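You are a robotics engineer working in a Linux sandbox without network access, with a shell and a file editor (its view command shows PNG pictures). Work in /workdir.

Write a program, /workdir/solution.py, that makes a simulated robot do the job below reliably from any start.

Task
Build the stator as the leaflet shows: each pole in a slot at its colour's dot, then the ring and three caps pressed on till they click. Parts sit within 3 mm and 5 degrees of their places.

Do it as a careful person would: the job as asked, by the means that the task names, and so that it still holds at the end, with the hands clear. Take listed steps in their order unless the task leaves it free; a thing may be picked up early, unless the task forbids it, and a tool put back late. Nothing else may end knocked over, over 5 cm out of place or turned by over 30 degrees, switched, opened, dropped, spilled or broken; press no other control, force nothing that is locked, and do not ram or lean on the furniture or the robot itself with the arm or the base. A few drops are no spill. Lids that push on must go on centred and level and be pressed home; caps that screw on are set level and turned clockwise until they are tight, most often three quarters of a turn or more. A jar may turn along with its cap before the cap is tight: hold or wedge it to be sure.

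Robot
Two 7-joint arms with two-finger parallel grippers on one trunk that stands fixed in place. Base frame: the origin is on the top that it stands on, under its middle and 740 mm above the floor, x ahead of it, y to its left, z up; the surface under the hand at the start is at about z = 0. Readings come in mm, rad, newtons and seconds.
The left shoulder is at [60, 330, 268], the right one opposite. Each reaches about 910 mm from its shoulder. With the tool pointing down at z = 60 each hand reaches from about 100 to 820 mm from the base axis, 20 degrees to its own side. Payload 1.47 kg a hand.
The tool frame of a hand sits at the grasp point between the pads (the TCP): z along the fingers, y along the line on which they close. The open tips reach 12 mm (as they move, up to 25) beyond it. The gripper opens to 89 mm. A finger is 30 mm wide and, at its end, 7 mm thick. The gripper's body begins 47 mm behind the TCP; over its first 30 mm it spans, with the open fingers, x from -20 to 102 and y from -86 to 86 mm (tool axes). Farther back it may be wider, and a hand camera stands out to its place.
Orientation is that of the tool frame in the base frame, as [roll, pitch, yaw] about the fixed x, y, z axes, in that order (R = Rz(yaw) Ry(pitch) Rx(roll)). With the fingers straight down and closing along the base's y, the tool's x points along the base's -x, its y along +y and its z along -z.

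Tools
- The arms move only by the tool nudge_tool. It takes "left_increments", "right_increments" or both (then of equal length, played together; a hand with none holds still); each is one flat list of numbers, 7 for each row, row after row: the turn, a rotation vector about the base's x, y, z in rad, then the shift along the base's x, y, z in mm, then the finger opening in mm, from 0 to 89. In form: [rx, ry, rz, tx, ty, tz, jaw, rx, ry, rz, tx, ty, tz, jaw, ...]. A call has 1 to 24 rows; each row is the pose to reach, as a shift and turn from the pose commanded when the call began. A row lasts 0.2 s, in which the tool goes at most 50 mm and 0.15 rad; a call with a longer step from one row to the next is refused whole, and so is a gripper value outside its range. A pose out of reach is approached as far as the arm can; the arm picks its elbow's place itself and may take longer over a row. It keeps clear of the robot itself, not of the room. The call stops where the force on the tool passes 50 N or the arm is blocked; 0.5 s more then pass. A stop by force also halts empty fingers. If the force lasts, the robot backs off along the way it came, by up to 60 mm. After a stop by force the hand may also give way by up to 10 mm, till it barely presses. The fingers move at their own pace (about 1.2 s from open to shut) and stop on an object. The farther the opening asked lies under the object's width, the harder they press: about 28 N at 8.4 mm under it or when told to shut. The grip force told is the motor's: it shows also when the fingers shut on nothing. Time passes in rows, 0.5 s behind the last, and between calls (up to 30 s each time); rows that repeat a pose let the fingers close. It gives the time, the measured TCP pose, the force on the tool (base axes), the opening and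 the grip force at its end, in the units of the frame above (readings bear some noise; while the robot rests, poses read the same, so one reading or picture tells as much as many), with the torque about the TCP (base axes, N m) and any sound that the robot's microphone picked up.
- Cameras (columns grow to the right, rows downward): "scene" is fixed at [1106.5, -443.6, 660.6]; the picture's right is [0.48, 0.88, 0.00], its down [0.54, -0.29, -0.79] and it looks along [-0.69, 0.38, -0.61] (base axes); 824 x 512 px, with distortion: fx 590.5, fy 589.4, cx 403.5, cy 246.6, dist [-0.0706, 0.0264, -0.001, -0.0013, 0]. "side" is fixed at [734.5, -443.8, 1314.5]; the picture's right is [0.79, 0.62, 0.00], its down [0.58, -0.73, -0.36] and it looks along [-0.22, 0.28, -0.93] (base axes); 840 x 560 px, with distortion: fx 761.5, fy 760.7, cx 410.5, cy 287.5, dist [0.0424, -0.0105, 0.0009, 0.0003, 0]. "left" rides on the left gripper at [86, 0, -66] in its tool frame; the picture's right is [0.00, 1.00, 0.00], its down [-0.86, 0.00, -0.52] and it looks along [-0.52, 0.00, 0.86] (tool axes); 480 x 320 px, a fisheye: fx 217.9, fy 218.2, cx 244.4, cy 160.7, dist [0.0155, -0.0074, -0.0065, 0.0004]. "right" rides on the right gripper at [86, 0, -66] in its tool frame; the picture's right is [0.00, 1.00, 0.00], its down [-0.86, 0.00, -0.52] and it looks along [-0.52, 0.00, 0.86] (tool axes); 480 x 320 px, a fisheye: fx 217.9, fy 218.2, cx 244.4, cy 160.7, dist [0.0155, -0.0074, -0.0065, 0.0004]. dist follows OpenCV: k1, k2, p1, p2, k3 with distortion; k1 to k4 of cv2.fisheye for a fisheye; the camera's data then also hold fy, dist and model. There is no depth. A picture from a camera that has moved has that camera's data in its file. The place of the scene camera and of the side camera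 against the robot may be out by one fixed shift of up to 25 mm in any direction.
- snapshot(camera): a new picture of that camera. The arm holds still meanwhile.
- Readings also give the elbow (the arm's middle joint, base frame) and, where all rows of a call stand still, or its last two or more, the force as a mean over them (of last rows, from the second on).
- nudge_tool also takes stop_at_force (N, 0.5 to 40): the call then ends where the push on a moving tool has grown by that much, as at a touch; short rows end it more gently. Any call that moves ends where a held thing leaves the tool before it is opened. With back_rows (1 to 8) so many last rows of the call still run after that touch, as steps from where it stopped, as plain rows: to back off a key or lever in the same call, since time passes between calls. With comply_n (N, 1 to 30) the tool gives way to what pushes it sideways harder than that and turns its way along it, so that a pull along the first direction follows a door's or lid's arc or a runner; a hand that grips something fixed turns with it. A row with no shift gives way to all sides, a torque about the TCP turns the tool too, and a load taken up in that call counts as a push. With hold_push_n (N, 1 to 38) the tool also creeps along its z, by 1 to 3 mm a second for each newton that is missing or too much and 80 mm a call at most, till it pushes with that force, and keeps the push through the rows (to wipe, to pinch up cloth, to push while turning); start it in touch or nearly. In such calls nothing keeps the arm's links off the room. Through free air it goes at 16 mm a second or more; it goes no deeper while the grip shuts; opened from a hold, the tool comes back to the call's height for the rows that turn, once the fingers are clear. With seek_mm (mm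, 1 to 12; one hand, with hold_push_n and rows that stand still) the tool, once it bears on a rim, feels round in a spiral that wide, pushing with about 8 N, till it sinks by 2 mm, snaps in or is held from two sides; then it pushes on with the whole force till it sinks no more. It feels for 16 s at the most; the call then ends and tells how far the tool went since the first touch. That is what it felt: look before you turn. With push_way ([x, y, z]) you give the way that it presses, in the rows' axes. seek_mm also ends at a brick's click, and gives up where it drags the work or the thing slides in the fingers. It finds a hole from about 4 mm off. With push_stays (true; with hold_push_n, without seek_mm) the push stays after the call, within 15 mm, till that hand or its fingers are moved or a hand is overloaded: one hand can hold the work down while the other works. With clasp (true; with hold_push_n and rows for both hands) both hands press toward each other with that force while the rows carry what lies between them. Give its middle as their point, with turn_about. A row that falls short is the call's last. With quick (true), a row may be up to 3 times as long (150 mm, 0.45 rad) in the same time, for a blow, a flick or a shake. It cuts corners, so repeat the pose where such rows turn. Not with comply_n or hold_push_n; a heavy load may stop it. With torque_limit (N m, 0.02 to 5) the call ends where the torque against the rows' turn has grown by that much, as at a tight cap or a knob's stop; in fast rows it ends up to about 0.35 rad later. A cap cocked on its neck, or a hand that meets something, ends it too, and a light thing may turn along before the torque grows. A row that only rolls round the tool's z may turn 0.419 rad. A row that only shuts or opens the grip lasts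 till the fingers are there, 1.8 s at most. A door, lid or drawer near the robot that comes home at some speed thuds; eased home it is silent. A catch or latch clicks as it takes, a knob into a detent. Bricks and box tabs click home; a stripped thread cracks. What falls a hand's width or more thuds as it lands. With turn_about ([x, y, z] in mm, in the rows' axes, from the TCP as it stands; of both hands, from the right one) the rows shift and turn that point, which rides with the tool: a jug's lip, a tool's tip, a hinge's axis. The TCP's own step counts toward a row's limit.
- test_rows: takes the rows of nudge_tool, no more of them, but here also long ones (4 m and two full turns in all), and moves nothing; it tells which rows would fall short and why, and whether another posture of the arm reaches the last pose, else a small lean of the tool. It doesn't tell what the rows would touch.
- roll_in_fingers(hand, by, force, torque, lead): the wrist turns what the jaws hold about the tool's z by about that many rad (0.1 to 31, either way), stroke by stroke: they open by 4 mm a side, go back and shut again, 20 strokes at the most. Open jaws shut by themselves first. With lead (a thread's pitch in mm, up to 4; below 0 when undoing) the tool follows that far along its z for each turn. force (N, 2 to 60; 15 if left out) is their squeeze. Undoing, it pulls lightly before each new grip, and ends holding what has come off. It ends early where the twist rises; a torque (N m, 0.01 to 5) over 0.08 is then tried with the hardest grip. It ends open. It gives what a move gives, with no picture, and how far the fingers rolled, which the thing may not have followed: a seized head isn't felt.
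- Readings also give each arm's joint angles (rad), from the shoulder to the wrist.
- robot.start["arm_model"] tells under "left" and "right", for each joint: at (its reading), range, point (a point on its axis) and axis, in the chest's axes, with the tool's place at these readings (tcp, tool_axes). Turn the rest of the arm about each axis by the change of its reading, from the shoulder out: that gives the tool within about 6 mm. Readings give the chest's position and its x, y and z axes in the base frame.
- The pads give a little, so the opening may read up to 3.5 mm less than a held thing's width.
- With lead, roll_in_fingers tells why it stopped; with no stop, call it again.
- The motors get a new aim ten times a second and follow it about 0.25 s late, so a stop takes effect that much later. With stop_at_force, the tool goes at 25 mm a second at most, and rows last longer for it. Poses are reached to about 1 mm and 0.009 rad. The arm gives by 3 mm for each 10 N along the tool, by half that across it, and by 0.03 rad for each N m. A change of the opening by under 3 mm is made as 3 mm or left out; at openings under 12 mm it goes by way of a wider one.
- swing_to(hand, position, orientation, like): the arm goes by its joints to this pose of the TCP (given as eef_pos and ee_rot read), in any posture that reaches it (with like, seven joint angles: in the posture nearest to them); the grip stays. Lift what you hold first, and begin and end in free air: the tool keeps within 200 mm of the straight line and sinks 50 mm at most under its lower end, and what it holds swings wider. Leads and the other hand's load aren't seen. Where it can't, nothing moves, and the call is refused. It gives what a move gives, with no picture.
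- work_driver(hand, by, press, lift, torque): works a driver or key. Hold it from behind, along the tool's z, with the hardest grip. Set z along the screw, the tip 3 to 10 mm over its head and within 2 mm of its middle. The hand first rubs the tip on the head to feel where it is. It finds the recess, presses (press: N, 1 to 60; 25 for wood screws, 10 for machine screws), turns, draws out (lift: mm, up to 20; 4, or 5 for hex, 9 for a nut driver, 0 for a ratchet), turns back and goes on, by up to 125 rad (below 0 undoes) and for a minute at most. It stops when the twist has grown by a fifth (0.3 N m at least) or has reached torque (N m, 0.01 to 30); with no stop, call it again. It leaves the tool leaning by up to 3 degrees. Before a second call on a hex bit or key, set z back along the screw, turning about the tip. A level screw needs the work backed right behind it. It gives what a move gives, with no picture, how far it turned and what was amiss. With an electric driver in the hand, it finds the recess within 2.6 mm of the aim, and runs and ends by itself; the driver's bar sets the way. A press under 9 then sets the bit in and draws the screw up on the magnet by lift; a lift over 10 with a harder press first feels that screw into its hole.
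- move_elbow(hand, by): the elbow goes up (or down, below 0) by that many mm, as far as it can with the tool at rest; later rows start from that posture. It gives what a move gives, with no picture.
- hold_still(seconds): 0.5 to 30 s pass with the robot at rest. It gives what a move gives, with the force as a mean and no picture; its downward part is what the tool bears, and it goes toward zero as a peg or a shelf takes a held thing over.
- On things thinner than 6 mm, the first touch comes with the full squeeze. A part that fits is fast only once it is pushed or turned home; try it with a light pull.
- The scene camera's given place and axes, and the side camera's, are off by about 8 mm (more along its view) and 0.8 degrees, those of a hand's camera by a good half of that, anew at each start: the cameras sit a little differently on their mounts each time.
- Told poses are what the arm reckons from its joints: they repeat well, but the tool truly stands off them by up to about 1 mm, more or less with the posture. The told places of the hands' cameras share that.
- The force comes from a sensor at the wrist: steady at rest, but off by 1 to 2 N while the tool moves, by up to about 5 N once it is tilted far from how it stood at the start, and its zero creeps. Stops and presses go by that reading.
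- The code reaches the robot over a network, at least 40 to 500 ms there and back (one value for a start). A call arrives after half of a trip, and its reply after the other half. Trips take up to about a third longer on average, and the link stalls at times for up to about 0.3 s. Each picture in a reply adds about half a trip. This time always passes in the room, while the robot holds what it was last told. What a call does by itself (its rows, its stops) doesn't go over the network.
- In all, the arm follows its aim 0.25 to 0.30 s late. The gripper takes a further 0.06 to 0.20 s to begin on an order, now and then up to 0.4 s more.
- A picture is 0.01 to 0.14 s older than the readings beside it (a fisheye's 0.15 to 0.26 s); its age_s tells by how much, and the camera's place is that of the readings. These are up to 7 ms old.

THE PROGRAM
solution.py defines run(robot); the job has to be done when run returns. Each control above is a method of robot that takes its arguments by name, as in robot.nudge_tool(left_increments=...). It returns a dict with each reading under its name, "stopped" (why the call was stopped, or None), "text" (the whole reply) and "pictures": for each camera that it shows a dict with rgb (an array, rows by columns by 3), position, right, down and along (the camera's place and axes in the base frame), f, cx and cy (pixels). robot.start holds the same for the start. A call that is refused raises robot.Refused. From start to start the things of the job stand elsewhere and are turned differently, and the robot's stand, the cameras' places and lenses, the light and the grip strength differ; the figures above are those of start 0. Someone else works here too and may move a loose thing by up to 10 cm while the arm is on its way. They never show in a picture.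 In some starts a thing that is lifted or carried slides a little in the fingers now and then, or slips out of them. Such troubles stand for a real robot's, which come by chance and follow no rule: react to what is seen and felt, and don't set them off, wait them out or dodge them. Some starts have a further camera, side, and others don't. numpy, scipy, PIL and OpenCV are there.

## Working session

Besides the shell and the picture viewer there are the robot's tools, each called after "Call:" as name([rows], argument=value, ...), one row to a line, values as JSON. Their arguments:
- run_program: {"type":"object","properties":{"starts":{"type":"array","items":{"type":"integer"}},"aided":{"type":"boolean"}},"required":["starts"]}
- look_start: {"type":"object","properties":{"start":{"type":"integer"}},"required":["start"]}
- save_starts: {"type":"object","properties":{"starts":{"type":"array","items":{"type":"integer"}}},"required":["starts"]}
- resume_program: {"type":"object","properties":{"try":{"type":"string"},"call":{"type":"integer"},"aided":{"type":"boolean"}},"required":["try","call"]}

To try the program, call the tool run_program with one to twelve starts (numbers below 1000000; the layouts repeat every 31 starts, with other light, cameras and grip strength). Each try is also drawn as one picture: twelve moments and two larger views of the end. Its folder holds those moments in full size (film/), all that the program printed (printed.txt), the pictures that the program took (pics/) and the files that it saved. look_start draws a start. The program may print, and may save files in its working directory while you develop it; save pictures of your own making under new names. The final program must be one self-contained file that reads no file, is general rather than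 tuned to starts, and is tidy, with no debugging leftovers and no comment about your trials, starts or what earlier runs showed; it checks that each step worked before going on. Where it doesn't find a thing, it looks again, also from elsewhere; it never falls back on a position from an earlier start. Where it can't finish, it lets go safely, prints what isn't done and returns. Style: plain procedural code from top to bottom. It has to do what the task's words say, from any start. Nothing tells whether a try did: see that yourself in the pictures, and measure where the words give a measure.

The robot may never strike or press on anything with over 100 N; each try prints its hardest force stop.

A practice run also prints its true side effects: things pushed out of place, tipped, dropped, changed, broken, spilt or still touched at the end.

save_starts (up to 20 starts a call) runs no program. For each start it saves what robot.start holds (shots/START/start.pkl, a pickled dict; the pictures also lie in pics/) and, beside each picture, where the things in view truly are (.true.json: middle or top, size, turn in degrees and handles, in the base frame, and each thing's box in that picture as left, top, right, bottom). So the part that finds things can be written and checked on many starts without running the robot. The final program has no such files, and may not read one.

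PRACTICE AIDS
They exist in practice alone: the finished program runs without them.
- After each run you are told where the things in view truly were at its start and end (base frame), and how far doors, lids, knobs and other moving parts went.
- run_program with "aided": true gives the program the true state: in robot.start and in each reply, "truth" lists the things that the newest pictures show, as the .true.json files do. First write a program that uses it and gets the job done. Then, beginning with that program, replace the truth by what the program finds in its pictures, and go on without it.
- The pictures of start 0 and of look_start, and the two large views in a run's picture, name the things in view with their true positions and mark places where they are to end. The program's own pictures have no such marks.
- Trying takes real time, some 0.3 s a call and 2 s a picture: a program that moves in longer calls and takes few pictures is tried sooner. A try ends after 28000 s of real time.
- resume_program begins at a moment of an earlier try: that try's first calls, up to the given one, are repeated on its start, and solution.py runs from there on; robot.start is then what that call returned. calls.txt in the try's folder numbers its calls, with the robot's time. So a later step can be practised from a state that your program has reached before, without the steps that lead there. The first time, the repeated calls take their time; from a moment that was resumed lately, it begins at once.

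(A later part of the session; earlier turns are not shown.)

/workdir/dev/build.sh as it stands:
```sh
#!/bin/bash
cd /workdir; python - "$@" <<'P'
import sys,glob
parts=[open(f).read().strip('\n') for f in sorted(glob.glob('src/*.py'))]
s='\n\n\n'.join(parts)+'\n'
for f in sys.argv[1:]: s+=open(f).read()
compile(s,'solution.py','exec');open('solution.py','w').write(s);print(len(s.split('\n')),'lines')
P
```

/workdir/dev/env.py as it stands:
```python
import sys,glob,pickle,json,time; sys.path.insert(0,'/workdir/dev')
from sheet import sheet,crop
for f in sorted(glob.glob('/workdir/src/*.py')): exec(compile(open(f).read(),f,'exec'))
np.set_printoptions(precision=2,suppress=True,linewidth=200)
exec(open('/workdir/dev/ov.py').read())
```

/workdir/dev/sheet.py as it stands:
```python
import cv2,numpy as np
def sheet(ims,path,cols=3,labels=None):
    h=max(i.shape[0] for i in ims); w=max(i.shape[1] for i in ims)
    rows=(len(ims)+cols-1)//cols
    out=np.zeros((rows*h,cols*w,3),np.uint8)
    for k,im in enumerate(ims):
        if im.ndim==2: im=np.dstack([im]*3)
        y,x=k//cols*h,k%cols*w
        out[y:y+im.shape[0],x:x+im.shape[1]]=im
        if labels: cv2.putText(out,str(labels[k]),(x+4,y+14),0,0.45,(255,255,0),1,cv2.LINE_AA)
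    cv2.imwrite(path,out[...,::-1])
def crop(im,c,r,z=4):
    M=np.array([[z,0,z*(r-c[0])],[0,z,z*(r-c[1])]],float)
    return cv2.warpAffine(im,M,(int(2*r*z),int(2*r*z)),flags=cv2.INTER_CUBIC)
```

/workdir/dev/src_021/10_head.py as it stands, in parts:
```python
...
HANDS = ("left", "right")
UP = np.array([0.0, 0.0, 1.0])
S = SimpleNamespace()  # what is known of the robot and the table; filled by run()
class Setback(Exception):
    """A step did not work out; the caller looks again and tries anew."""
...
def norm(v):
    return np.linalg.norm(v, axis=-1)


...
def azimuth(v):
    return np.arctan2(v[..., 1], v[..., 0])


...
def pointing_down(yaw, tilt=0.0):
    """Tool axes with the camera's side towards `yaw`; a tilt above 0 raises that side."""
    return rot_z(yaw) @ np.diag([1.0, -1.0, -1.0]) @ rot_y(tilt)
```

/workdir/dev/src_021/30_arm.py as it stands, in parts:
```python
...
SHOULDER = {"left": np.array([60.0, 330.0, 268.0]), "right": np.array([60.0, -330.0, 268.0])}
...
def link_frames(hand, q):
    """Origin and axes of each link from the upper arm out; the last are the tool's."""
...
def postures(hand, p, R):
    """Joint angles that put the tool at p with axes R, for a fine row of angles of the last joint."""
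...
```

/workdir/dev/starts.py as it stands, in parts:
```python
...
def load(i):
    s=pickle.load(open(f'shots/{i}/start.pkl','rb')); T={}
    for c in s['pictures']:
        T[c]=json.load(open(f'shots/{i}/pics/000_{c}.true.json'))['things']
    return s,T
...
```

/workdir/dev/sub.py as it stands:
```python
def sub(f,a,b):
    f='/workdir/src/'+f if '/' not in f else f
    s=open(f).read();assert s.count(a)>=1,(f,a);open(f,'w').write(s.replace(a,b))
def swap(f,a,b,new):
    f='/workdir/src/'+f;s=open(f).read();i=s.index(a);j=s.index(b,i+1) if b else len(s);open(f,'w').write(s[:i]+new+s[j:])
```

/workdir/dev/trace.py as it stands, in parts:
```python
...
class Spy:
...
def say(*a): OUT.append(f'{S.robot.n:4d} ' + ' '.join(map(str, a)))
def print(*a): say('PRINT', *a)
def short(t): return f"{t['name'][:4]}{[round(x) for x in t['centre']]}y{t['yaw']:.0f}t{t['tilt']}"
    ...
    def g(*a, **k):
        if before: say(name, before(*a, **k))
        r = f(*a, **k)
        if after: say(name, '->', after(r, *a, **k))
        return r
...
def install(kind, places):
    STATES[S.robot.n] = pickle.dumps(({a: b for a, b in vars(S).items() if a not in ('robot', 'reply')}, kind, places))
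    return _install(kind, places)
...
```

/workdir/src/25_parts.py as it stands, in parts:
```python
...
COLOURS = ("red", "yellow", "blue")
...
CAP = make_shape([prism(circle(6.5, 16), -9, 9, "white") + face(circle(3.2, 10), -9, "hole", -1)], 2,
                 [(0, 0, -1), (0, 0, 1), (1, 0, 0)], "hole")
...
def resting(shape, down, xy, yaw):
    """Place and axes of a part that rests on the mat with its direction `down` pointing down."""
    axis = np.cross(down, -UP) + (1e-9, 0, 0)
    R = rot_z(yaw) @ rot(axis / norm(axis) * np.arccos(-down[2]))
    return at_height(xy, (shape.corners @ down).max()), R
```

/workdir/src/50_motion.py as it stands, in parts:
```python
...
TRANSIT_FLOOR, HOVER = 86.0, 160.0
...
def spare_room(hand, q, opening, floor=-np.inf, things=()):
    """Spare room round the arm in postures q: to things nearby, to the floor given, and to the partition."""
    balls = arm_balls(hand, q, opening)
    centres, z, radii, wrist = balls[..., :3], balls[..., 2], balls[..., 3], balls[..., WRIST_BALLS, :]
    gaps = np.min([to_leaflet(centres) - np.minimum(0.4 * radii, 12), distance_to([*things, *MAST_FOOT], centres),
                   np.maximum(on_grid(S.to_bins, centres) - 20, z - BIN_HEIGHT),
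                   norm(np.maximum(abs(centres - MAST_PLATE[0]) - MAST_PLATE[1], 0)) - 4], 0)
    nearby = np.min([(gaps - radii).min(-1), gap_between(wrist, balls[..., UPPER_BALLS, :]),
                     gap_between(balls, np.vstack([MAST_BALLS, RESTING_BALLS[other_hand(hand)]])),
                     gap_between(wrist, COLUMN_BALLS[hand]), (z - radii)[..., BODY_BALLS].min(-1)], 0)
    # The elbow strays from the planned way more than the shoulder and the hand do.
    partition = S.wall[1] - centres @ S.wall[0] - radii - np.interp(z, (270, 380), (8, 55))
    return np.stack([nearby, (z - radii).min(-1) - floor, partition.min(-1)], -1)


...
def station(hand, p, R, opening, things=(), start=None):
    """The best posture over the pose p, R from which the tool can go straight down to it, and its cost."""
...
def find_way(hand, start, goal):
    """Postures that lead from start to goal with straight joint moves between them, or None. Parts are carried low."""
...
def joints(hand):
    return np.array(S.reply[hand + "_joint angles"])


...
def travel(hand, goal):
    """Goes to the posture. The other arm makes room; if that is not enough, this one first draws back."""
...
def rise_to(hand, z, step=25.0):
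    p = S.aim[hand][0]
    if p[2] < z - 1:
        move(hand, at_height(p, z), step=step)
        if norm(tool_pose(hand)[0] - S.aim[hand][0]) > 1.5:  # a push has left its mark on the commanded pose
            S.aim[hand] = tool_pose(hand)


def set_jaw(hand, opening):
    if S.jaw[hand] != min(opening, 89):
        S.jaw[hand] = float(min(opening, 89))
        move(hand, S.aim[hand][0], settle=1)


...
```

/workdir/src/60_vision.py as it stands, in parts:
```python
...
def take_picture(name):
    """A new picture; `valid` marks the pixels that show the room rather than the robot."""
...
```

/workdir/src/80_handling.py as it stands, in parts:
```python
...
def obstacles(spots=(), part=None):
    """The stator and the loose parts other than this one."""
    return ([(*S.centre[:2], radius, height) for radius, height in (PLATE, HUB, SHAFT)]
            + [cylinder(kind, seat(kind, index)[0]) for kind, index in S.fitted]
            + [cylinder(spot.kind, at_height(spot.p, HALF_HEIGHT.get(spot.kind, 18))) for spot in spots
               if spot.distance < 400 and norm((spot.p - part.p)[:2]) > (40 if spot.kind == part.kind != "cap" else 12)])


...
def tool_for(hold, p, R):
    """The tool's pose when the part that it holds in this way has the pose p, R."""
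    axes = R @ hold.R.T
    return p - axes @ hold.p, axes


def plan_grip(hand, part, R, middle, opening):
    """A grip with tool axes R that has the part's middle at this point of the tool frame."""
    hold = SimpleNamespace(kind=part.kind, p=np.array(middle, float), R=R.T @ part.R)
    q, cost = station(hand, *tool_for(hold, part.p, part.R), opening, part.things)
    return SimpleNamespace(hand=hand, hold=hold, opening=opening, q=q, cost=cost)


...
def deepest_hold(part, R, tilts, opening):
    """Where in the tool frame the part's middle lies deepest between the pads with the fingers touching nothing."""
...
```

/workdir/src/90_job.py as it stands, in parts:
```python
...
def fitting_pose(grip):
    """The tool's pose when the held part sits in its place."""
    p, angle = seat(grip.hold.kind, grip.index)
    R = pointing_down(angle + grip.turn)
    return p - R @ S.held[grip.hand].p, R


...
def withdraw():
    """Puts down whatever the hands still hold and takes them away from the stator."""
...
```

```bash
cd /workdir; cat > dev/t57.py <<'E'
exec(open('dev/env.py').read())
def restore(run,n=None,call=None):
    st=pickle.load(open(f'runs/{run}/states.pkl','rb'));n=max(st) if n is None else n
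    d,kind,places=pickle.loads(st[n]);vars(S).update(d)
    C=pickle.load(open(f'runs/{run}/calls.pkl','rb'));S.reply=[c for c in C if c[0]<=(call or n)][-1][4];return kind,places
if __name__=='__main__':
  kind,places=restore('025_start23',None,552)
  print(S.wall,[S.wall[1]-SHOULDER[h]@S.wall[0] for h in HANDS],S.failed,S.blocked,{h:joints(h) for h in HANDS})
  part=SimpleNamespace(kind='cap');part.p,part.R=resting(CAP,-UP,(874,28.4),0);part.things=obstacles()
  for hand in HANDS:
    out=azimuth(part.p-SHOULDER[hand])
    for tilt in (0.75,0.87,1.04,1.15,1.25):
      for dy in (-0.3,-0.15,0,0.15,0.3,0.5):
        R=pointing_down(out+dy,tilt);m,d=deepest_hold(part,R,(tilt,tilt),37);g=plan_grip(hand,part,R,m,37)
        p=tool_for(g.hold,part.p,part.R)[0];q=postures(hand,p,R)
        if len(q): print(hand,tilt,dy,m,round(d,1),len(q),'maxq4',q[:,3].max().round(2),'room',spare_room(hand,q,37).min(1).max().round(),round(g.cost,1),g.q)
E
python dev/t57.py
```

```text
(array([-0.02,  1.  ,  0.  ]), np.float64(417.3095614981889)) [np.float64(88.67305978582823), np.float64(748.5210875890941)] {'left': [array([ 0.66,  0.48,  0.11,  1.51, -0.06,  1.16,  1.6 ]), array([ 0.66,  0.48,  0.11,  1.51, -0.06,  1.16,  1.6 ]), array([ 1.  ,  0.87, -0.89,  1.25,  0.66,  1.32, -1.15]), array([ 1.  ,  0.87, -0.89,  1.25,  0.66,  1.32, -1.15]), array([ 0.9 ,  1.48, -1.23,  0.87,  0.71,  0.4 ,  0.65]), array([ 0.9 ,  1.48, -1.23,  0.87,  0.71,  0.4 ,  0.65]), array([ 0.2 ,  0.8 ,  0.25,  1.36, -0.8 ,  0.39,  0.8 ]), array([ 0.2 ,  0.8 ,  0.25,  1.36, -0.8 ,  0.39,  0.8 ]), array([ 1.02,  0.49, -0.64,  1.91, -0.59,  0.4 ,  1.35]), array([ 1.02,  0.49, -0.64,  1.91, -0.59,  0.4 ,  1.35]), array([ 0.75,  1.24, -0.73,  0.92, -0.24,  0.33,  1.12]), array([ 0.75,  1.24, -0.73,  0.92, -0.24,  0.33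,  1.12]), array([ 0.89,  1.44, -1.15,  0.89,  0.59,  0.37,  0.7 ]), array([ 0.89,  1.44, -1.15,  0.89,  0.59,  0.37,  0.7 ]), array([ 0.91,  1.68, -1.67,  0.82,  1.29,  0.58,  0.5 ]), array([ 0.91,  1.68, -1.67,  0.82,  1.29,  0.58,  0.5 ]), array([ 0.74,  1.23, -0.71,  0.91, -0.29,  0.33,  1.15]), array([ 0.74,  1.23, -0.71,  0.91, -0.29,  0.33,  1.15])], 'right': []} [] {'left': array([-0.65, -0.48,  0.71,  2.05,  0.3 ,  1.47, -0.29]), 'right': array([-2.25, -0.98,  2.48,  1.25,  0.74,  0.41, -0.17])}
left 0.75 -0.15 [-9.   -0.   19.79] 5.2 41 maxq4 0.5 room -35.0 inf [-2.66 -1.21  2.75  0.7   0.73  0.58 -0.5 ]
left 0.75 0 [-9.   -0.   19.79] 5.2 81 maxq4 0.56 room -17.0 inf [-2.62 -1.2   2.74  0.74  0.55  0.51 -0.23]
left 0.75 0.15 [-9.   -0.   19.78] 5.2 41 maxq4 0.5 room -19.0 inf [-2.61 -1.21  2.74  0.73  0.32  0.51  0.1 ]
left 0.87 -0.3 [-10.    -0.    19.79] 5.1 97 maxq4 0.7 room -29.0 inf [-2.61 -1.18  2.66  0.8   1.23  0.56 -1.  ]
left 0.87 -0.15 [-10.    -0.    19.79] 5.1 113 maxq4 0.77 room -18.0 inf [-2.58 -1.16  2.7   0.87  1.05  0.4  -0.78]
left 0.87 0 [-10.    -0.    19.79] 5.1 113 maxq4 0.79 room -11.0 inf [-2.44 -1.23  2.43  0.88  1.15  0.41 -0.55]
left 0.87 0.15 [-10.    -0.    19.78] 5.1 112 maxq4 0.77 room -3.0 inf [-2.38 -1.28  2.3   0.88  1.03  0.4  -0.23]
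left 0.87 0.3 [-10.    -0.    19.79] 5.1 102 maxq4 0.7 room 13.0 25.2 [ 0.85  1.51 -1.38  0.8   1.37  0.61  0.02]
left 1.04 -0.3 [-9.   -0.   19.79] 5.2 132 maxq4 0.85 room -23.0 inf [-2.54 -1.15  2.58  0.94  1.74  0.5  -1.42]
left 1.04 -0.15 [-9.   -0.   19.79] 5.2 221 maxq4 0.87 room -1.0 inf [-2.4  -1.22  2.36  0.96  1.85  0.42 -1.25]
left 1.04 0 [-9.   -0.   19.79] 5.2 207 maxq4 0.87 room 3.0 inf [-2.26 -1.38  2.04  0.97  1.92  0.41 -0.93]
left 1.04 0.15 [-9.   -0.   19.78] 5.2 219 maxq4 0.87 room -17.0 inf [-0.08  1.26  0.9   0.97 -1.93  0.47  1.22]
left 1.04 0.3 [-9.   -0.   19.79] 5.2 153 maxq4 0.85 room 7.0 inf [-0.02  1.24  0.89  0.96 -1.98  0.64  1.38]
left 1.04 0.5 [-9.   -0.   19.79] 5.2 107 maxq4 0.7 room 12.0 30.3 [ 0.93  1.65 -1.6   0.85  1.27  0.54  0.45]
left 1.15 -0.3 [-9.   -0.   19.29] 5.7 144 maxq4 0.88 room -44.0 inf [-2.46 -1.18  2.43  1.01  2.11  0.56 -1.65]
left 1.15 -0.15 [-9.   -0.   19.29] 5.7 288 maxq4 0.86 room -20.0 inf [-2.36 -1.23  2.31  1.    2.19  0.42 -1.53]
left 1.15 0 [-9.   -0.   19.29] 5.7 350 maxq4 0.83 room -2.0 inf [-2.2  -1.47  1.89  1.    2.29  0.41 -1.1 ]
left 1.15 0.15 [-9.   -0.   19.28] 5.7 311 maxq4 0.86 room -28.0 inf [-0.07  1.23  0.83  1.   -2.19  0.42  1.52]
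left 1.15 0.3 [-9.   -0.   19.29] 5.7 193 maxq4 0.88 room -7.0 inf [ 0.03  1.18  0.71  1.01 -2.11  0.56  1.65]
left 1.15 0.5 [-9.   -0.   19.29] 5.7 114 maxq4 0.76 room -2.0 inf [ 0.13  1.21  0.73  0.93 -2.05  0.81  1.67]
left 1.25 -0.3 [-9.   -0.   18.79] 6.2 176 maxq4 0.89 room -60.0 inf [ 0.51  1.09 -0.35  1.01  2.16  0.46 -2.  ]
left 1.25 -0.15 [-9.   -0.   18.79] 6.2 264 maxq4 0.84 room -37.0 inf [-2.36 -1.22  2.33  1.03  2.47  0.43 -1.8 ]
left 1.25 0 [-9.   -0.   18.79] 6.2 583 maxq4 0.71 room -14.0 inf [-2.17 -1.55  1.79  1.02  2.59  0.4  -1.25]
left 1.25 0.15 [-9.   -0.   18.78] 6.2 343 maxq4 0.84 room -19.0 inf [-0.04  1.19  0.73  1.02 -2.44  0.41  1.85]
left 1.25 0.3 [-9.   -0.   18.79] 6.2 218 maxq4 0.89 room -16.0 inf [ 0.04  1.16  0.67  1.05 -2.32  0.58  1.88]
left 1.25 0.5 [-9.   -0.   18.79] 6.2 118 maxq4 0.78 room -14.0 inf [ 0.16  1.18  0.62  0.97 -2.15  0.81  1.85]
```

```bash
cd /workdir; cat dev/exp13.py | head -40; grep -l states.pkl dev/*.py; grep -n "PRINT\|pick_up\|====" runs/025_start23/trace.txt | cut -c1-170 | sed -n 28,62p
```

```text
def run(robot):
    S.robot, S.reply, S.random = robot, robot.start, np.random.default_rng(0)
    S.aim, S.settled, S.clicks = {hand: tool_pose(hand) for hand in HANDS}, True, 0
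    S.jaw, S.held, S.mount = dict.fromkeys(HANDS, 70.0), dict.fromkeys(HANDS), dict.fromkeys(HANDS, np.zeros(6))
    import pickle
    pics = [vars(take_picture(n)) for n in ('scene', 'side')]
    for p, yaw in (((480, -330, 480), 1.9), ((330, -230, 480), 1.2)):
        R = pointing_down(yaw + np.pi, -1.1)
        q = postures('right', np.array(p, float), R)
        q = q[np.argmin(strain(q) + 0.4 * norm(q - joints('right')))]
        try: swing('right', q)
        except Setback as e: print(e)
        cam = take_picture('right'); pics.append(vars(cam))
    pickle.dump((pics, joints('left')), open('pics.pkl', 'wb'))
dev/t50.py
dev/t57.py
dev/trace.py
81: 353 pick_up right cost 4.3 index 3 tilt 0>0 [ 0.  -1.1 37.5]
84: 364 pick_up -> held [ 0.5 -1.1 37.3] w23.5 clock 583.1
87: 380 install -> ==== blue 3 clock 606.4 cpu 72
89: 386 pick_up right cost 2.4 index 0 tilt 0>0 [ 0.   0.  17.3]
92: 396 pick_up -> held [ 0.2  0.  17.4] w51.7 clock 632.0
100: 415 install -> ==== ring 0 clock 660.9 cpu 79
102: 421 pick_up right cost 3.4 index 2 tilt 0>0 [ 0.  0. 21.]
105: 431 pick_up -> held [-0.2  0.  20.8] w12.9 clock 684.1
109: 448 install -> ==== cap 2 clock 711.2 cpu 81
110: 452 PRINT cap: there is no free way for the left arm; trying again.
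112: 459 pick_up left cost 21.1 index None tilt 60>60 [-9.  -0.  19.8]
113: 464 PRINT cap: there is no free way for the left arm; trying again.
114: 466 PRINT cap: there is no free way for the left arm; trying again.
115: 468 PRINT cap: there is no free way for the left arm; trying again.
118: 476 pick_up left cost 24.0 index None tilt 60>60 [-9.  -0.  19.8]
119: 480 PRINT cap: there is no free way for the left arm; trying again.
121: 486 pick_up left cost 30.5 index None tilt 60>60 [-9.  -0.  19.8]
122: 490 PRINT cap: there is no free way for the left arm; trying again.
124: 496 pick_up left cost 28.0 index None tilt 60>60 [-9.  -0.  19.8]
125: 500 PRINT cap: there is no free way for the left arm; trying again.
127: 505 pick_up left cost 33.4 index None tilt 60>60 [-9.  -0.  19.8]
128: 508 PRINT cap: there is no free way for the left arm; trying again.
130: 514 PRINT cap: no hand can take the part where it lies; trying again.
132: 518 pick_up right cost 7.4 index 0 tilt 0>0 [ 0.  0. 21.]
135: 528 pick_up -> held [ 0.4  0.  21.2] w12.9 clock 919.5
139: 546 install -> ==== cap 0 clock 947.4 cpu 191
141: 552 PRINT cap: no hand can take the part where it lies; trying again.
145: 565 PRINT cap: no hand can take the part where it lies; trying again.
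148: 570 pick_up left cost 31.3 index None tilt 60>60 [-9.  -0.  19.8]
149: 574 PRINT cap: there is no free way for the left arm; trying again.
151: 579 PRINT cap: no hand can take the part where it lies; trying again.
154: 584 PRINT cap: no hand can take the part where it lies; trying again.
157: 589 PRINT cap: no hand can take the part where it lies; trying again.
160: 594 PRINT cap: no hand can take the part where it lies; trying again.
163: 599 PRINT cap: no hand can take the part where it lies; trying again.
```

View /workdir/runs/025_start23/film.png

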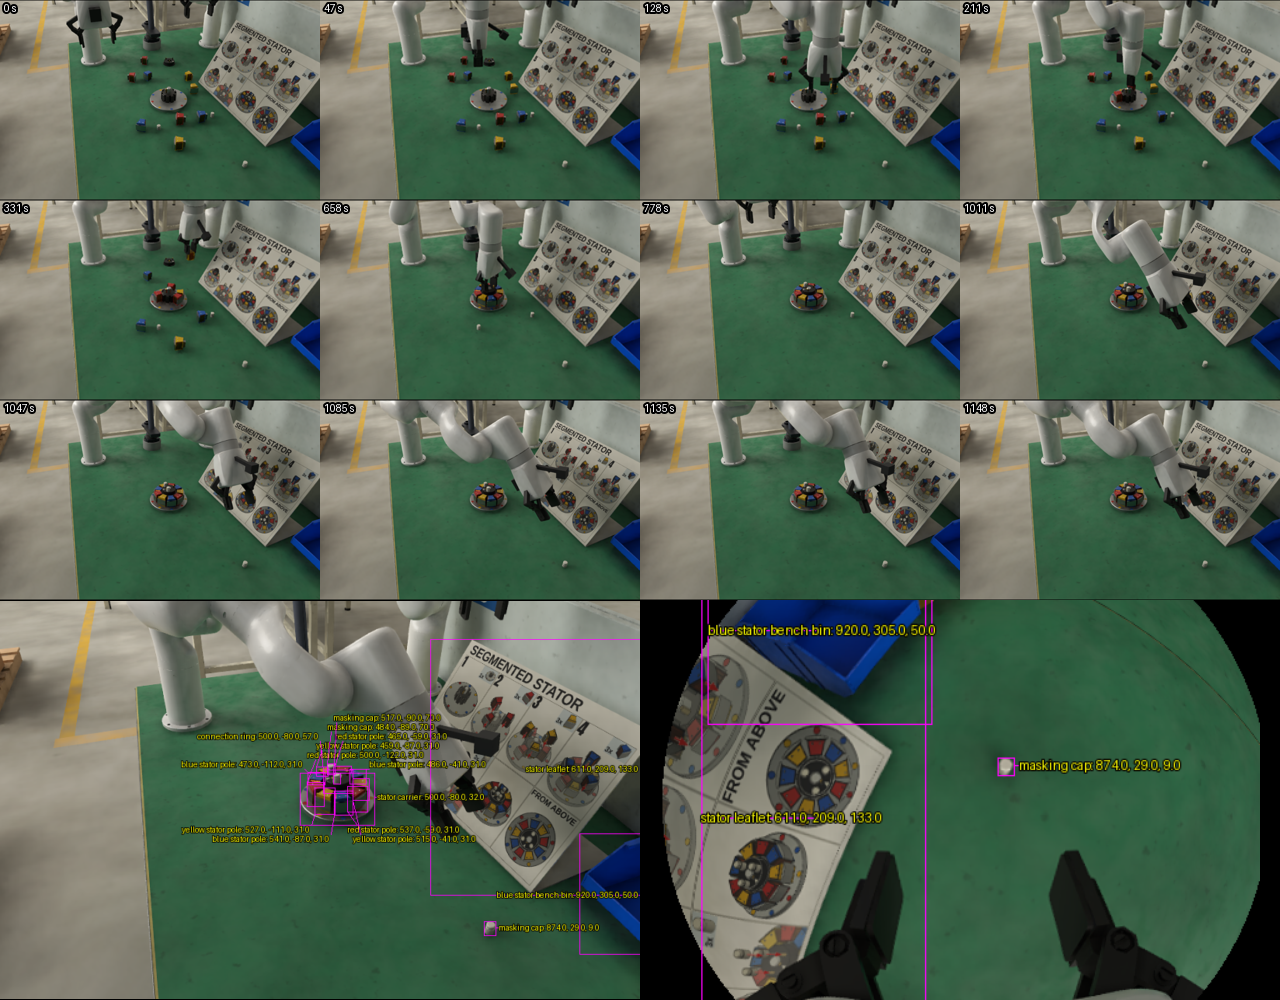

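```bash
cd /workdir; cat > dev/t58.py <<'E'
__name__='x';exec(open('dev/t57.py').read())
kind,places=restore('025_start23',None,448)
start=joints('left');print(start,joints('right'))
S.reply=dict(S.reply);S.reply['right_joint angles']=S.resting['right'][np.argmin(link_frames('right',S.resting['right'])[-1][0][:,1])]
for g in S.failed['left'][::2]:
    t0=time.process_time();w=find_way('left',start,g);p,R=link_frames('left',g)[-1]
    print(g,p,spare_room('left',g,89,TRANSIT_FLOOR),spare_room('left',g,60,TRANSIT_FLOOR),w and len(w),round(time.process_time()-t0,1))
    if not w: print(spare_room('left',np.linspace(start,g,12),60,TRANSIT_FLOOR).T.round())
E
python dev/t58.py
```

```text
[-0.41 -0.74  0.45  2.27  0.29  1.55 -0.34] [-1.98 -0.24  2.47  2.12  0.2   0.84 -0.15]
[ 0.66  0.48  0.11  1.51 -0.06  1.16  1.6 ] [500.66 -80.15 190.  ] [162.24  93.    14.03] [162.24  84.2   14.03] None 5.0
[[ 49.  56.  59.  58.  54.  67.  88. 112. 136. 161. 171. 162.]
 [127. 127. 127. 127. 127. 127. 127. 127. 127. 127. 118.  84.]
 [ 12.  -1. -21. -35. -42. -43. -38. -26. -13.  -2.   7.  14.]]
[ 1.    0.87 -0.89  1.25  0.66  1.32 -1.15] [638.9   40.92 160.  ] [113.95  63.    17.87] [113.42  54.2   17.87] None 4.1
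[[ 49.  62.  67.  63.  49.  33.  23.  25.  32.  49.  76. 113.]
 [127. 127. 127. 127. 127. 127. 127. 127. 119.  91.  69.  54.]
 [ 12. -13. -40. -57. -63. -57. -41. -16.  13.  15.  16.  18.]]
[ 0.9   1.48 -1.23  0.87  0.71  0.4   0.65] [862.12  26.74 160.  ] [89.   57.21 16.63] [89.   52.76 16.63] None 4.2
[[ 49.  69.  73.  59.  28.  14. -17. -26. -46. -35.  19.  89.]
 [127. 127. 127. 127. 127. 127. 127. 104.  88.  81.  74.  53.]
 [ 12. -23. -57. -81. -93. -91. -76. -45.   5.  14.  15.  17.]]
[ 0.2   0.8   0.25  1.36 -0.8   0.39  0.8 ] [785.62  43.28 160.  ] [61.84 58.14  5.01] [61.84 51.41  5.01] None 3.7
[[ 49.  57.  61.  60.  55.  55.  39.  30.  46.  61.  68.  62.]
 [127. 127. 127. 127. 127. 127. 127. 127. 127. 127.  94.  51.]
 [ 12.   2. -16. -31. -41. -46. -47. -43. -35. -23.  -8.   5.]]
[ 1.02  0.49 -0.64  1.91 -0.59  0.4   1.35] [660.74  95.55 160.  ] [36.9  58.14 18.14] [44.84 51.41 18.14] None 3.8
[[ 49.  53.  49.  38.  21.  -1. -14. -24. -24.  -7.  16.  45.]
 [127. 127. 127. 127. 127. 127. 127. 127. 106.  84.  65.  51.]
 [ 12.  -9. -35. -53. -62. -63. -55. -39. -16.   6.  17.  18.]]
[ 0.75  1.24 -0.73  0.92 -0.24  0.33  1.12] [861.98  26.86 160.  ] [55.75 57.21 14.94] [55.75 52.76 14.94] None 5.2
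[[ 49.  72.  81.  77.  61.  36.   6. -12. -24.  -4.  50.  56.]
 [127. 127. 127. 127. 127. 127. 127. 127. 127. 111.  86.  53.]
 [ 12. -12. -38. -54. -59. -52. -36. -11.  12.  13.  14.  15.]]
[ 0.89  1.44 -1.15  0.89  0.59  0.37  0.7 ] [861.72  26.54 160.  ] [86.82 57.21 16.52] [86.82 52.76 16.52] None 5.6
[[ 49.  69.  74.  61.  31.  13. -13. -24. -43. -34.  24.  87.]
 [127. 127. 127. 127. 127. 127. 127. 109.  91.  82.  73.  53.]
 [ 12. -21. -53. -75. -85. -82. -66. -35.  13.  14.  15.  17.]]
[ 0.91  1.68 -1.67  0.82  1.29  0.58  0.5 ] [862.08  26.63 160.  ] [68.86 57.21 16.76] [68.86 52.76 16.76] None 6.0
[[  49.   68.   69.   47.   42.   19.   39.   36.   -9.  -42.    2.   69.]
 [ 127.  127.  127.  127.  127.  127.  111.   94.   95.  102.   95.   53.]
 [  12.  -39.  -87. -123. -145. -152. -145. -110.  -65.   14.   15.   17.]]
[ 0.74  1.23 -0.71  0.91 -0.29  0.33  1.15] [861.68  26.36 160.  ] [53.57 57.21 14.83] [53.57 52.76 14.83] None 5.7
[[ 49.  72.  82.  79.  63.  38.  10. -10. -24.  -1.  52.  54.]
 [127. 127. 127. 127. 127. 127. 127. 127. 127. 114.  87.  53.]
 [ 12. -12. -38. -54. -59. -52. -36. -12.  12.  13.  14.  15.]]
```

```bash
cd /workdir; python - <<'E'
exec(open('dev/sub.py').read())
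sub('src/50_motion.py',"""    partition = S.wall[1] - centres @ S.wall[0] - radii - np.interp(z, (270, 380), (8, 55))
""","""    margins = (8, min(55, S.wall[1] - SHOULDER[hand] @ S.wall[0] - 66))
    partition = S.wall[1] - centres @ S.wall[0] - radii - np.interp(z, (270, 380), margins)
""")
E
python dev/t58.py | grep -v '^ *\[\[\|^ \['
```

```text
[-0.41 -0.74  0.45  2.27  0.29  1.55 -0.34] [-1.98 -0.24  2.47  2.12  0.2   0.84 -0.15]
[ 0.66  0.48  0.11  1.51 -0.06  1.16  1.6 ] [500.66 -80.15 190.  ] [162.24  93.    14.03] [162.24  84.2   14.03] 3 0.1
[ 1.    0.87 -0.89  1.25  0.66  1.32 -1.15] [638.9   40.92 160.  ] [113.95  63.    17.87] [113.42  54.2   17.87] 2 0.3
[ 0.9   1.48 -1.23  0.87  0.71  0.4   0.65] [862.12  26.74 160.  ] [89.   57.21 16.63] [89.   52.76 16.63] 3 0.4
[ 0.2   0.8   0.25  1.36 -0.8   0.39  0.8 ] [785.62  43.28 160.  ] [61.84 58.14 11.02] [61.84 51.41 11.02] 3 0.1
[ 1.02  0.49 -0.64  1.91 -0.59  0.4   1.35] [660.74  95.55 160.  ] [36.9  58.14 18.14] [44.84 51.41 18.14] 2 0.2
[ 0.75  1.24 -0.73  0.92 -0.24  0.33  1.12] [861.98  26.86 160.  ] [55.75 57.21 14.94] [55.75 52.76 14.94] 3 0.4
[ 0.89  1.44 -1.15  0.89  0.59  0.37  0.7 ] [861.72  26.54 160.  ] [86.82 57.21 16.52] [86.82 52.76 16.52] 4 0.4
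[ 0.91  1.68 -1.67  0.82  1.29  0.58  0.5 ] [862.08  26.63 160.  ] [68.86 57.21 16.76] [68.86 52.76 16.76] 5 0.3
[ 0.74  1.23 -0.71  0.91 -0.29  0.33  1.15] [861.68  26.36 160.  ] [53.57 57.21 14.83] [53.57 52.76 14.83] 2 0.4
```

```bash
cd /workdir; cat > dev/resume.sh <<'E'
#!/bin/bash
# usage: resume.sh RUN CALL [extra files]
cd /workdir; R=$1; N=$2; shift; shift
cat > dev/_resume.py <<P

def _run(robot):
    d, kind, left = pickle.loads(pickle.load(open('/workdir/runs/$R/states.pkl', 'rb'))[$N])
    vars(S).update(d); S.robot, S.reply = robot, robot.start
    S.failed = {h: [] for h in HANDS}
    steps = [colour for colour in COLOURS for _ in range(3)] + ["ring"] + ["cap"] * 3
    places = {colour: list(np.flatnonzero(np.argmax(S.dot_colours, 1) == k)) for k, colour in enumerate(COLOURS)}
    places.update(ring=[0], cap=[0, 1, 2])
    for k, i in S.fitted: places[k].remove(i)
    try:
        for kind in steps[len(S.fitted):][:globals().get('LIMIT', 13)]:
            index = install(kind, places[kind]); places[kind].remove(index); S.fitted.append((kind, index))
    except Setback as e: print('Not done', e)
    withdraw()
P
dev/build.sh dev/trace.py dev/_resume.py "$@"
E
chmod +x dev/resume.sh; dev/resume.sh 025_start23 448
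```

```text
1879 lines
```

Call:
resume_program(try="025_start23", call=448, aided=true)

```text
start 23: the program ran to its end; ended at 884 s after 109 calls; force stops 0; side effects: none; picture: runs/026_start23/film.png
truly, at the start (base frame, mm): stator carrier middle [500.0, -80.0, 32.0], turned 0.0 degrees; red stator pole middle [312.0, -186.0, 19.0], turned 68.0 degrees; yellow stator pole middle [745.0, -131.0, 19.0], turned -112.0 degrees; blue stator pole middle [320.0, -113.0, 19.0], turned -69.0 degrees; red stator pole middle [636.0, -85.0, 19.0], turned -111.0 degrees; yellow stator pole middle [378.0, 54.0, 19.0], turned 100.0 degrees; blue stator pole middle [625.0, -222.0, 19.0], turned -31.0 degrees; red stator pole middle [175.0, -91.0, 19.0], turned 67.0 degrees; yellow stator pole middle [474.0, 38.0, 19.0], turned -8.0 degrees; blue stator pole middle [648.0, -6.0, 19.0], turned -102.0 degrees; connection ring middle [209.0, 27.0, 14.0], turned 131.0 degrees; masking cap middle [643.0, -167.0, 9.0], turned 107.0 degrees; masking cap middle [874.0, 29.0, 9.0], turned -10.0 degrees; masking cap middle [639.0, 42.0, 9.0], turned -133.0 degrees; stator leaflet middle [611.0, 209.0, 133.0], turned 6.0 degrees
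truly, at the end (base frame, mm): stator carrier middle [500.0, -80.0, 32.0], turned 0.0 degrees; red stator pole middle [537.0, -59.0, 31.0], turned 30.0 degrees; yellow stator pole middle [527.0, -112.0, 31.0], turned -50.0 degrees; blue stator pole middle [473.0, -112.0, 31.0], turned -130.0 degrees; red stator pole middle [500.0, -122.0, 31.0], turned -90.0 degrees; yellow stator pole middle [459.0, -87.0, 31.0], turned -170.0 degrees; blue stator pole middle [486.0, -41.0, 31.0], turned 111.0 degrees; red stator pole middle [465.0, -59.0, 31.0], turned 149.0 degrees; yellow stator pole middle [515.0, -41.0, 31.0], turned 69.0 degrees; blue stator pole middle [541.0, -87.0, 31.0], turned -9.0 degrees; connection ring middle [500.0, -80.0, 57.0], turned 0.0 degrees; masking cap middle [484.0, -90.0, 70.0], turned -143.0 degrees; masking cap middle [500.0, -61.0, 70.0], turned -40.0 degrees; masking cap middle [517.0, -90.0, 70.0], turned -72.0 degrees; stator leaflet middle [611.0, 209.0, 133.0], turned 6.0 degrees
calls 109 pics 13 cpu 11 0 prints;  107 install -> ==== cap 1 clock 880.6 cpu 12
```

```bash
cd /workdir; cat > dev/exp14.py <<'E'

_line_up = line_up
DROPPED = []
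def line_up(grip, gap):
    hand = grip.hand
    rng = np.random.default_rng(int(abs(S.centre[0]) // 10) * 100 + len(S.fitted))
    chance, mode, off = rng.random(), rng.integers(3), rng.normal(0, 25, 2)
    if len(S.fitted) in DROPPED or chance > (0.35 if grip.hold.kind in COLOURS else 0.5):
        return _line_up(grip, gap)
    DROPPED.append(len(S.fitted))
    if mode == 2:
        _line_up(grip, gap)
    else:
        p, R = fitting_pose(grip)
        travel(hand, station(hand, p + np.r_[off, 0] * mode, R, S.held[hand].width)[0])
    say('INJECT', grip.hold.kind, 'mode', mode, 'slot', grip.index, S.fitted)
    set_jaw(hand, S.held[hand].width + 8)
    rise_to(hand, HOVER)
    set_jaw(hand, 0)
    take_picture(hand)
    say('   lies', [short(t) for t in S.truth if grip.hold.kind in t['name'] and norm(np.array(t['centre'][:2]) - S.centre[:2]) < 150], S.centre)
    raise Setback('injected')
E
dev/build.sh dev/trace.py dev/exp14.py
```

```text
1887 lines
```

Call:
run_program(starts=[2,9,10,11,12,14], aided=true)

```text
start 2: the program ran to its end; ended at 2596 s after 1306 calls; force stops 0; side effects: none; picture: runs/027_start2/film.png
truly, at the start (base frame, mm): stator carrier middle [265.0, 300.0, 32.0], turned -118.0 degrees; red stator pole middle [217.0, 457.0, 19.0], turned -159.0 degrees; yellow stator pole middle [422.0, 93.0, 19.0], turned -164.0 degrees; blue stator pole middle [194.0, 524.0, 19.0], turned 42.0 degrees; red stator pole middle [411.0, 245.0, 19.0], turned 26.0 degrees; yellow stator pole middle [495.0, 279.0, 19.0], turned 177.0 degrees; blue stator pole middle [271.0, 102.0, 19.0], turned 103.0 degrees; red stator pole middle [305.0, 599.0, 19.0], turned -116.0 degrees; yellow stator pole middle [473.0, 337.0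, 19.0], turned -167.0 degrees; blue stator pole middle [476.0, 212.0, 19.0], turned -97.0 degrees; connection ring middle [420.0, 449.0, 14.0], turned -116.0 degrees; masking cap middle [373.0, 131.0, 9.0], turned -78.0 degrees; masking cap middle [328.0, -51.0, 9.0], turned -161.0 degrees; masking cap middle [413.0, 29.0, 9.0], turned 27.0 degrees; blue stator bench bin middle [705.0, -120.0, 50.0], turned -88.0 degrees; stator leaflet middle [646.0, 347.0, 133.0], turned -86.0 degrees
truly, at the end (base frame, mm): stator carrier middle [266.0, 301.0, 32.0], turned -119.0 degrees; red stator pole middle [229.0, 321.0, 38.0], turned 151.0 degrees; yellow stator pole middle [422.0, 93.0, 19.0], turned -164.0 degrees; blue stator pole middle [194.0, 524.0, 19.0], turned 42.0 degrees; red stator pole middle [302.0, 322.0, 31.0], turned 30.0 degrees; yellow stator pole middle [495.0, 279.0, 19.0], turned 177.0 degrees; blue stator pole middle [271.0, 102.0, 19.0], turned 103.0 degrees; red stator pole middle [267.0, 259.0, 31.0], turned -88.0 degrees; yellow stator pole middle [473.0, 337.0, 19.0], turned -167.0 degrees; blue stator pole middle [476.0, 212.0, 19.0], turned -97.0 degrees; connection ring middle [420.0, 449.0, 14.0], turned -116.0 degrees; masking cap middle [373.0, 131.0, 9.0], turned -78.0 degrees; masking cap middle [328.0, -51.0, 9.0], turned -161.0 degrees; masking cap middle [413.0, 29.0, 9.0], turned 27.0 degrees
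calls 1306 pics 296 cpu 819 25 prints; d pole, yellow pole, yellow pole, yellow pole, blue pole, blue pole, blue pole, ring, cap, cap, cap.

start 9: the program ran to its end; ended at 1836 s after 1033 calls; force stops 0; side effects: none; picture: runs/027_start9/film.png
truly, at the start (base frame, mm): stator carrier middle [415.0, -120.0, 32.0], turned 92.0 degrees; red stator pole middle [284.0, -83.0, 19.0], turned -40.0 degrees; yellow stator pole middle [692.0, -58.0, 19.0], turned 177.0 degrees; blue stator pole middle [207.0, -99.0, 19.0], turned -62.0 degrees; red stator pole middle [585.0, 23.0, 19.0], turned -129.0 degrees; yellow stator pole middle [343.0, 138.0, 19.0], turned -142.0 degrees; blue stator pole middle [559.0, -59.0, 19.0], turned 153.0 degrees; red stator pole middle [303.0, 60.0, 19.0], turned -61.0 degrees; yellow stator pole middle [427.0, 71.0, 19.0], turned -95.0 degrees; blue stator pole middle [718.0, 71.0, 19.0], turned -140.0 degrees; connection ring middle [160.0, 29.0, 14.0], turned -107.0 degrees; masking cap middle [626.0, 143.0, 9.0], turned 31.0 degrees; masking cap middle [770.0, 74.0, 9.0], turned -86.0 degrees; masking cap middle [613.0, 105.0, 9.0], turned -54.0 degrees; stator leaflet middle [526.0, 323.0, 133.0], turned -10.0 degrees
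truly, at the end (base frame, mm): stator carrier middle [416.0, -120.0, 32.0], turned 92.0 degrees; red stator pole middle [458.0, -119.0, 31.0], turned 1.0 degrees; yellow stator pole middle [447.0, -91.0, 31.0], turned 42.0 degrees; blue stator pole middle [448.0, -145.0, 31.0], turned -37.0 degrees; red stator pole middle [394.0, -85.0, 31.0], turned 122.0 degrees; yellow stator pole middle [376.0, -108.0, 31.0], turned 163.0 degrees; blue stator pole middle [377.0, -135.0, 31.0], turned -158.0 degrees; red stator pole middle [396.0, -157.0, 31.0], turned -116.0 degrees; yellow stator pole middle [424.0, -161.0, 31.0], turned -79.0 degrees; blue stator pole middle [422.0, -79.0, 31.0], turned 81.0 degrees; connection ring middle [416.0, -120.0, 57.0], turned 90.0 degrees; masking cap middle [425.0, -137.0, 70.0], turned -62.0 degrees; masking cap middle [425.0, -104.0, 70.0], turned -118.0 degrees; masking cap middle [397.0, -120.0, 70.0], turned -147.0 degrees; stator leaflet middle [526.0, 323.0, 133.0], turned -10.0 degrees
calls 1032 pics 178 cpu 169 6 prints; 1030 PRINT The stator is built.

start 10: the program ran to its end; ended at 4746 s after 3123 calls; force stops 0; side effects: none; picture: runs/027_start10/film.png
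truly, at the start (base frame, mm): stator carrier middle [360.0, -266.0, 32.0], turned -62.0 degrees; red stator pole middle [200.0, -386.0, 19.0], turned -28.0 degrees; yellow stator pole middle [457.0, -433.0, 19.0], turned 141.0 degrees; blue stator pole middle [258.0, -56.0, 19.0], turned -176.0 degrees; red stator pole middle [504.0, -372.0, 19.0], turned 142.0 degrees; yellow stator pole middle [450.0, -122.0, 19.0], turned -94.0 degrees; blue stator pole middle [335.0, -444.0, 19.0], turned 55.0 degrees; red stator pole middle [156.0, -23.0, 19.0], turned -150.0 degrees; yellow stator pole middle [256.0, -181.0, 19.0], turned -41.0 degrees; blue stator pole middle [597.0, -280.0, 19.0], turned -44.0 degrees; connection ring middle [362.0, -34.0, 14.0], turned -154.0 degrees; masking cap middle [600.0, -382.0, 9.0], turned 115.0 degrees; masking cap middle [680.0, -417.0, 9.0], turned -72.0 degrees; masking cap middle [539.0, -310.0, 9.0], turned 148.0 degrees; stator leaflet middle [571.0, 24.0, 133.0], turned -40.0 degrees
truly, at the end (base frame, mm): stator carrier middle [358.0, -268.0, 32.0], turned -62.0 degrees; red stator pole middle [394.0, -290.0, 31.0], turned -31.0 degrees; yellow stator pole middle [333.0, -235.0, 31.0], turned 127.0 degrees; blue stator pole middle [318.0, -259.0, 31.0], turned 167.0 degrees; red stator pole middle [360.0, -226.0, 31.0], turned 88.0 degrees; yellow stator pole middle [343.0, -307.0, 31.0], turned -111.0 degrees; blue stator pole middle [386.0, -237.0, 31.0], turned 48.0 degrees; red stator pole middle [321.0, -287.0, 31.0], turned -152.0 degrees; yellow stator pole middle [400.0, -261.0, 31.0], turned 9.0 degrees; blue stator pole middle [372.0, -307.0, 31.0], turned -70.0 degrees; connection ring middle [359.0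, -262.0, 71.0], turned -57.0 degrees; masking cap middle [600.0, -382.0, 9.0], turned 115.0 degrees; masking cap middle [680.0, -417.0, 9.0], turned -72.0 degrees; masking cap middle [539.0, -310.0, 9.0], turned 148.0 degrees
calls 3090 pics 523 cpu 654 42 prints; 3090 PRINT Not done, as no attempt with the ring worked: ring, cap, cap, cap.

start 11: the program ran to its end; ended at 2920 s after 1534 calls; force stops 0; side effects: none; picture: runs/027_start11/film.png
truly, at the start (base frame, mm): stator carrier middle [373.0, 302.0, 32.0], turned 153.0 degrees; red stator pole middle [143.0, 420.0, 19.0], turned -56.0 degrees; yellow stator pole middle [247.0, 47.0, 19.0], turned -154.0 degrees; blue stator pole middle [243.0, 448.0, 19.0], turned -174.0 degrees; red stator pole middle [339.0, 131.0, 19.0], turned 177.0 degrees; yellow stator pole middle [464.0, 448.0, 19.0], turned 170.0 degrees; blue stator pole middle [216.0, 217.0, 19.0], turned -62.0 degrees; red stator pole middle [257.0, 560.0, 19.0], turned 91.0 degrees; yellow stator pole middle [361.0, 469.0, 19.0], turned 151.0 degrees; blue stator pole middle [394.0, 91.0, 19.0], turned 96.0 degrees; connection ring middle [379.0, 593.0, 14.0], turned -176.0 degrees; masking cap middle [298.0, 33.0, 9.0], turned -80.0 degrees; masking cap middle [400.0, -10.0, 9.0], turned 48.0 degrees; masking cap middle [486.0, 81.0, 9.0], turned 18.0 degrees; stator leaflet middle [638.0, 344.0, 133.0], turned -89.0 degrees; blue stator bench bin middle [705.0, -120.0, 50.0], turned -88.0 degrees
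truly, at the end (base frame, mm): stator carrier middle [371.0, 302.0, 32.0], turned 155.0 degrees; red stator pole middle [395.0, 268.0, 31.0], turned -55.0 degrees; yellow stator pole middle [341.0, 272.0, 31.0], turned -135.0 degrees; blue stator pole middle [337.0, 326.0, 31.0], turned 144.0 degrees; red stator pole middle [329.0, 298.0, 31.0], turned -175.0 degrees; yellow stator pole middle [412.0, 290.0, 31.0], turned -16.0 degrees; blue stator pole middle [367.0, 260.0, 31.0], turned -94.0 degrees; red stator pole middle [390.0, 339.0, 31.0], turned 62.0 degrees; yellow stator pole middle [361.0, 342.0, 31.0], turned 102.0 degrees; blue stator pole middle [408.0, 319.0, 31.0], turned 25.0 degrees; connection ring middle [371.0, 302.0, 57.0], turned 157.0 degrees; masking cap middle [363.0, 284.0, 70.0], turned -161.0 degrees; masking cap middle [359.0, 317.0, 70.0], turned 149.0 degrees; masking cap middle [390.0, 304.0, 70.0], turned -80.0 degrees; stator leaflet middle [638.0, 344.0, 133.0], turned -89.0 degrees; yellow stator bench bin middle [705.0, -285.0, 50.0], turned -93.0 degrees
calls 1534 pics 269 cpu 261 21 prints; 1532 PRINT The stator is built.

start 12: the program ran to its end; ended at 1685 s after 1051 calls; force stops 0; side effects: none; picture: runs/027_start12/film.png
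truly, at the start (base frame, mm): stator carrier middle [363.0, -256.0, 32.0], turned -129.0 degrees; red stator pole middle [187.0, -271.0, 19.0], turned -134.0 degrees; yellow stator pole middle [578.0, -397.0, 19.0], turned -99.0 degrees; blue stator pole middle [143.0, -125.0, 19.0], turned -82.0 degrees; red stator pole middle [504.0, -324.0, 19.0], turned -68.0 degrees; yellow stator pole middle [452.0, -121.0, 19.0], turned 124.0 degrees; blue stator pole middle [244.0, -455.0, 19.0], turned -55.0 degrees; red stator pole middle [211.0, -68.0, 19.0], turned 3.0 degrees; yellow stator pole middle [360.0, -62.0, 19.0], turned 121.0 degrees; blue stator pole middle [629.0, -285.0, 19.0], turned 114.0 degrees; connection ring middle [300.0, -113.0, 14.0], turned -49.0 degrees; masking cap middle [464.0, -523.0, 9.0], turned -113.0 degrees; masking cap middle [588.0, -499.0, 9.0], turned -11.0 degrees; masking cap middle [608.0, -334.0, 9.0], turned 62.0 degrees; stator leaflet middle [545.0, 27.0, 133.0], turned -37.0 degrees
truly, at the end (base frame, mm): stator carrier middle [363.0, -256.0, 32.0], turned -129.0 degrees; red stator pole middle [357.0, -297.0, 31.0], turned -98.0 degrees; yellow stator pole middle [385.0, -291.0, 31.0], turned -59.0 degrees; blue stator pole middle [356.0, -214.0, 31.0], turned 101.0 degrees; red stator pole middle [331.0, -229.0, 31.0], turned 140.0 degrees; yellow stator pole middle [384.0, -219.0, 31.0], turned 59.0 degrees; blue stator pole middle [403.0, -269.0, 31.0], turned -20.0 degrees; red stator pole middle [402.0, -240.0, 31.0], turned 21.0 degrees; yellow stator pole middle [322.0, -256.0, 31.0], turned -179.0 degrees; blue stator pole middle [261.0, -40.0, 19.0], turned 122.0 degrees; connection ring middle [300.0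, -113.0, 14.0], turned -49.0 degrees; masking cap middle [464.0, -523.0, 9.0], turned -113.0 degrees; masking cap middle [588.0, -499.0, 9.0], turned -11.0 degrees; masking cap middle [608.0, -334.0, 9.0], turned 62.0 degrees; stator leaflet middle [545.0, 27.0, 133.0], turned -37.0 degrees
calls 1043 pics 196 cpu 167 29 prints;  PRINT Not done, as no attempt with the blue pole worked: blue pole, blue pole, ring, cap, cap, cap.

start 14: the program ran to its end; ended at 2202 s after 1300 calls; force stops 0; side effects: none; picture: runs/027_start14/film.png
truly, at the start (base frame, mm): stator carrier middle [261.0, 224.0, 32.0], turned 4.0 degrees; red stator pole middle [213.0, 349.0, 19.0], turned -108.0 degrees; yellow stator pole middle [328.0, 82.0, 19.0], turned 78.0 degrees; blue stator pole middle [324.0, 418.0, 19.0], turned -106.0 degrees; red stator pole middle [419.0, 139.0, 19.0], turned -146.0 degrees; yellow stator pole middle [488.0, 201.0, 19.0], turned 6.0 degrees; blue stator pole middle [210.0, 44.0, 19.0], turned -43.0 degrees; red stator pole middle [279.0, 526.0, 19.0], turned -57.0 degrees; yellow stator pole middle [449.0, 278.0, 19.0], turned 165.0 degrees; blue stator pole middle [384.0, 80.0, 19.0], turned 5.0 degrees; connection ring middle [468.0, 416.0, 14.0], turned -81.0 degrees; masking cap middle [404.0, -47.0, 9.0], turned -23.0 degrees; masking cap middle [420.0, -104.0, 9.0], turned -144.0 degrees; masking cap middle [472.0, 80.0, 9.0], turned 10.0 degrees; stator leaflet middle [653.0, 269.0, 133.0], turned -98.0 degrees
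truly, at the end (base frame, mm): stator carrier middle [258.0, 222.0, 32.0], turned 4.0 degrees; red stator pole middle [261.0, 181.0, 31.0], turned -87.0 degrees; yellow stator pole middle [287.0, 193.0, 31.0], turned -45.0 degrees; blue stator pole middle [381.0, 40.0, 19.0], turned -138.0 degrees; red stator pole middle [293.0, 246.0, 31.0], turned 33.0 degrees; yellow stator pole middle [270.0, 263.0, 31.0], turned 74.0 degrees; blue stator pole middle [234.0, 189.0, 31.0], turned -126.0 degrees; red stator pole middle [221.0, 241.0, 31.0], turned 153.0 degrees; yellow stator pole middle [217.0, 212.0, 31.0], turned -166.0 degrees; blue stator pole middle [299.0, 218.0, 31.0], turned -6.0 degrees; connection ring middle [468.0, 416.0, 14.0], turned -81.0 degrees; masking cap middle [404.0, -47.0, 9.0], turned -23.0 degrees; masking cap middle [420.0, -104.0, 9.0], turned -144.0 degrees; masking cap middle [472.0, 80.0, 9.0], turned 10.0 degrees; stator leaflet middle [653.0, 269.0, 133.0], turned -98.0 degrees
calls 1300 pics 215 cpu 179 28 prints;  PRINT Not done, as no attempt with the blue pole worked: blue pole, blue pole, ring, cap, cap, cap.
```

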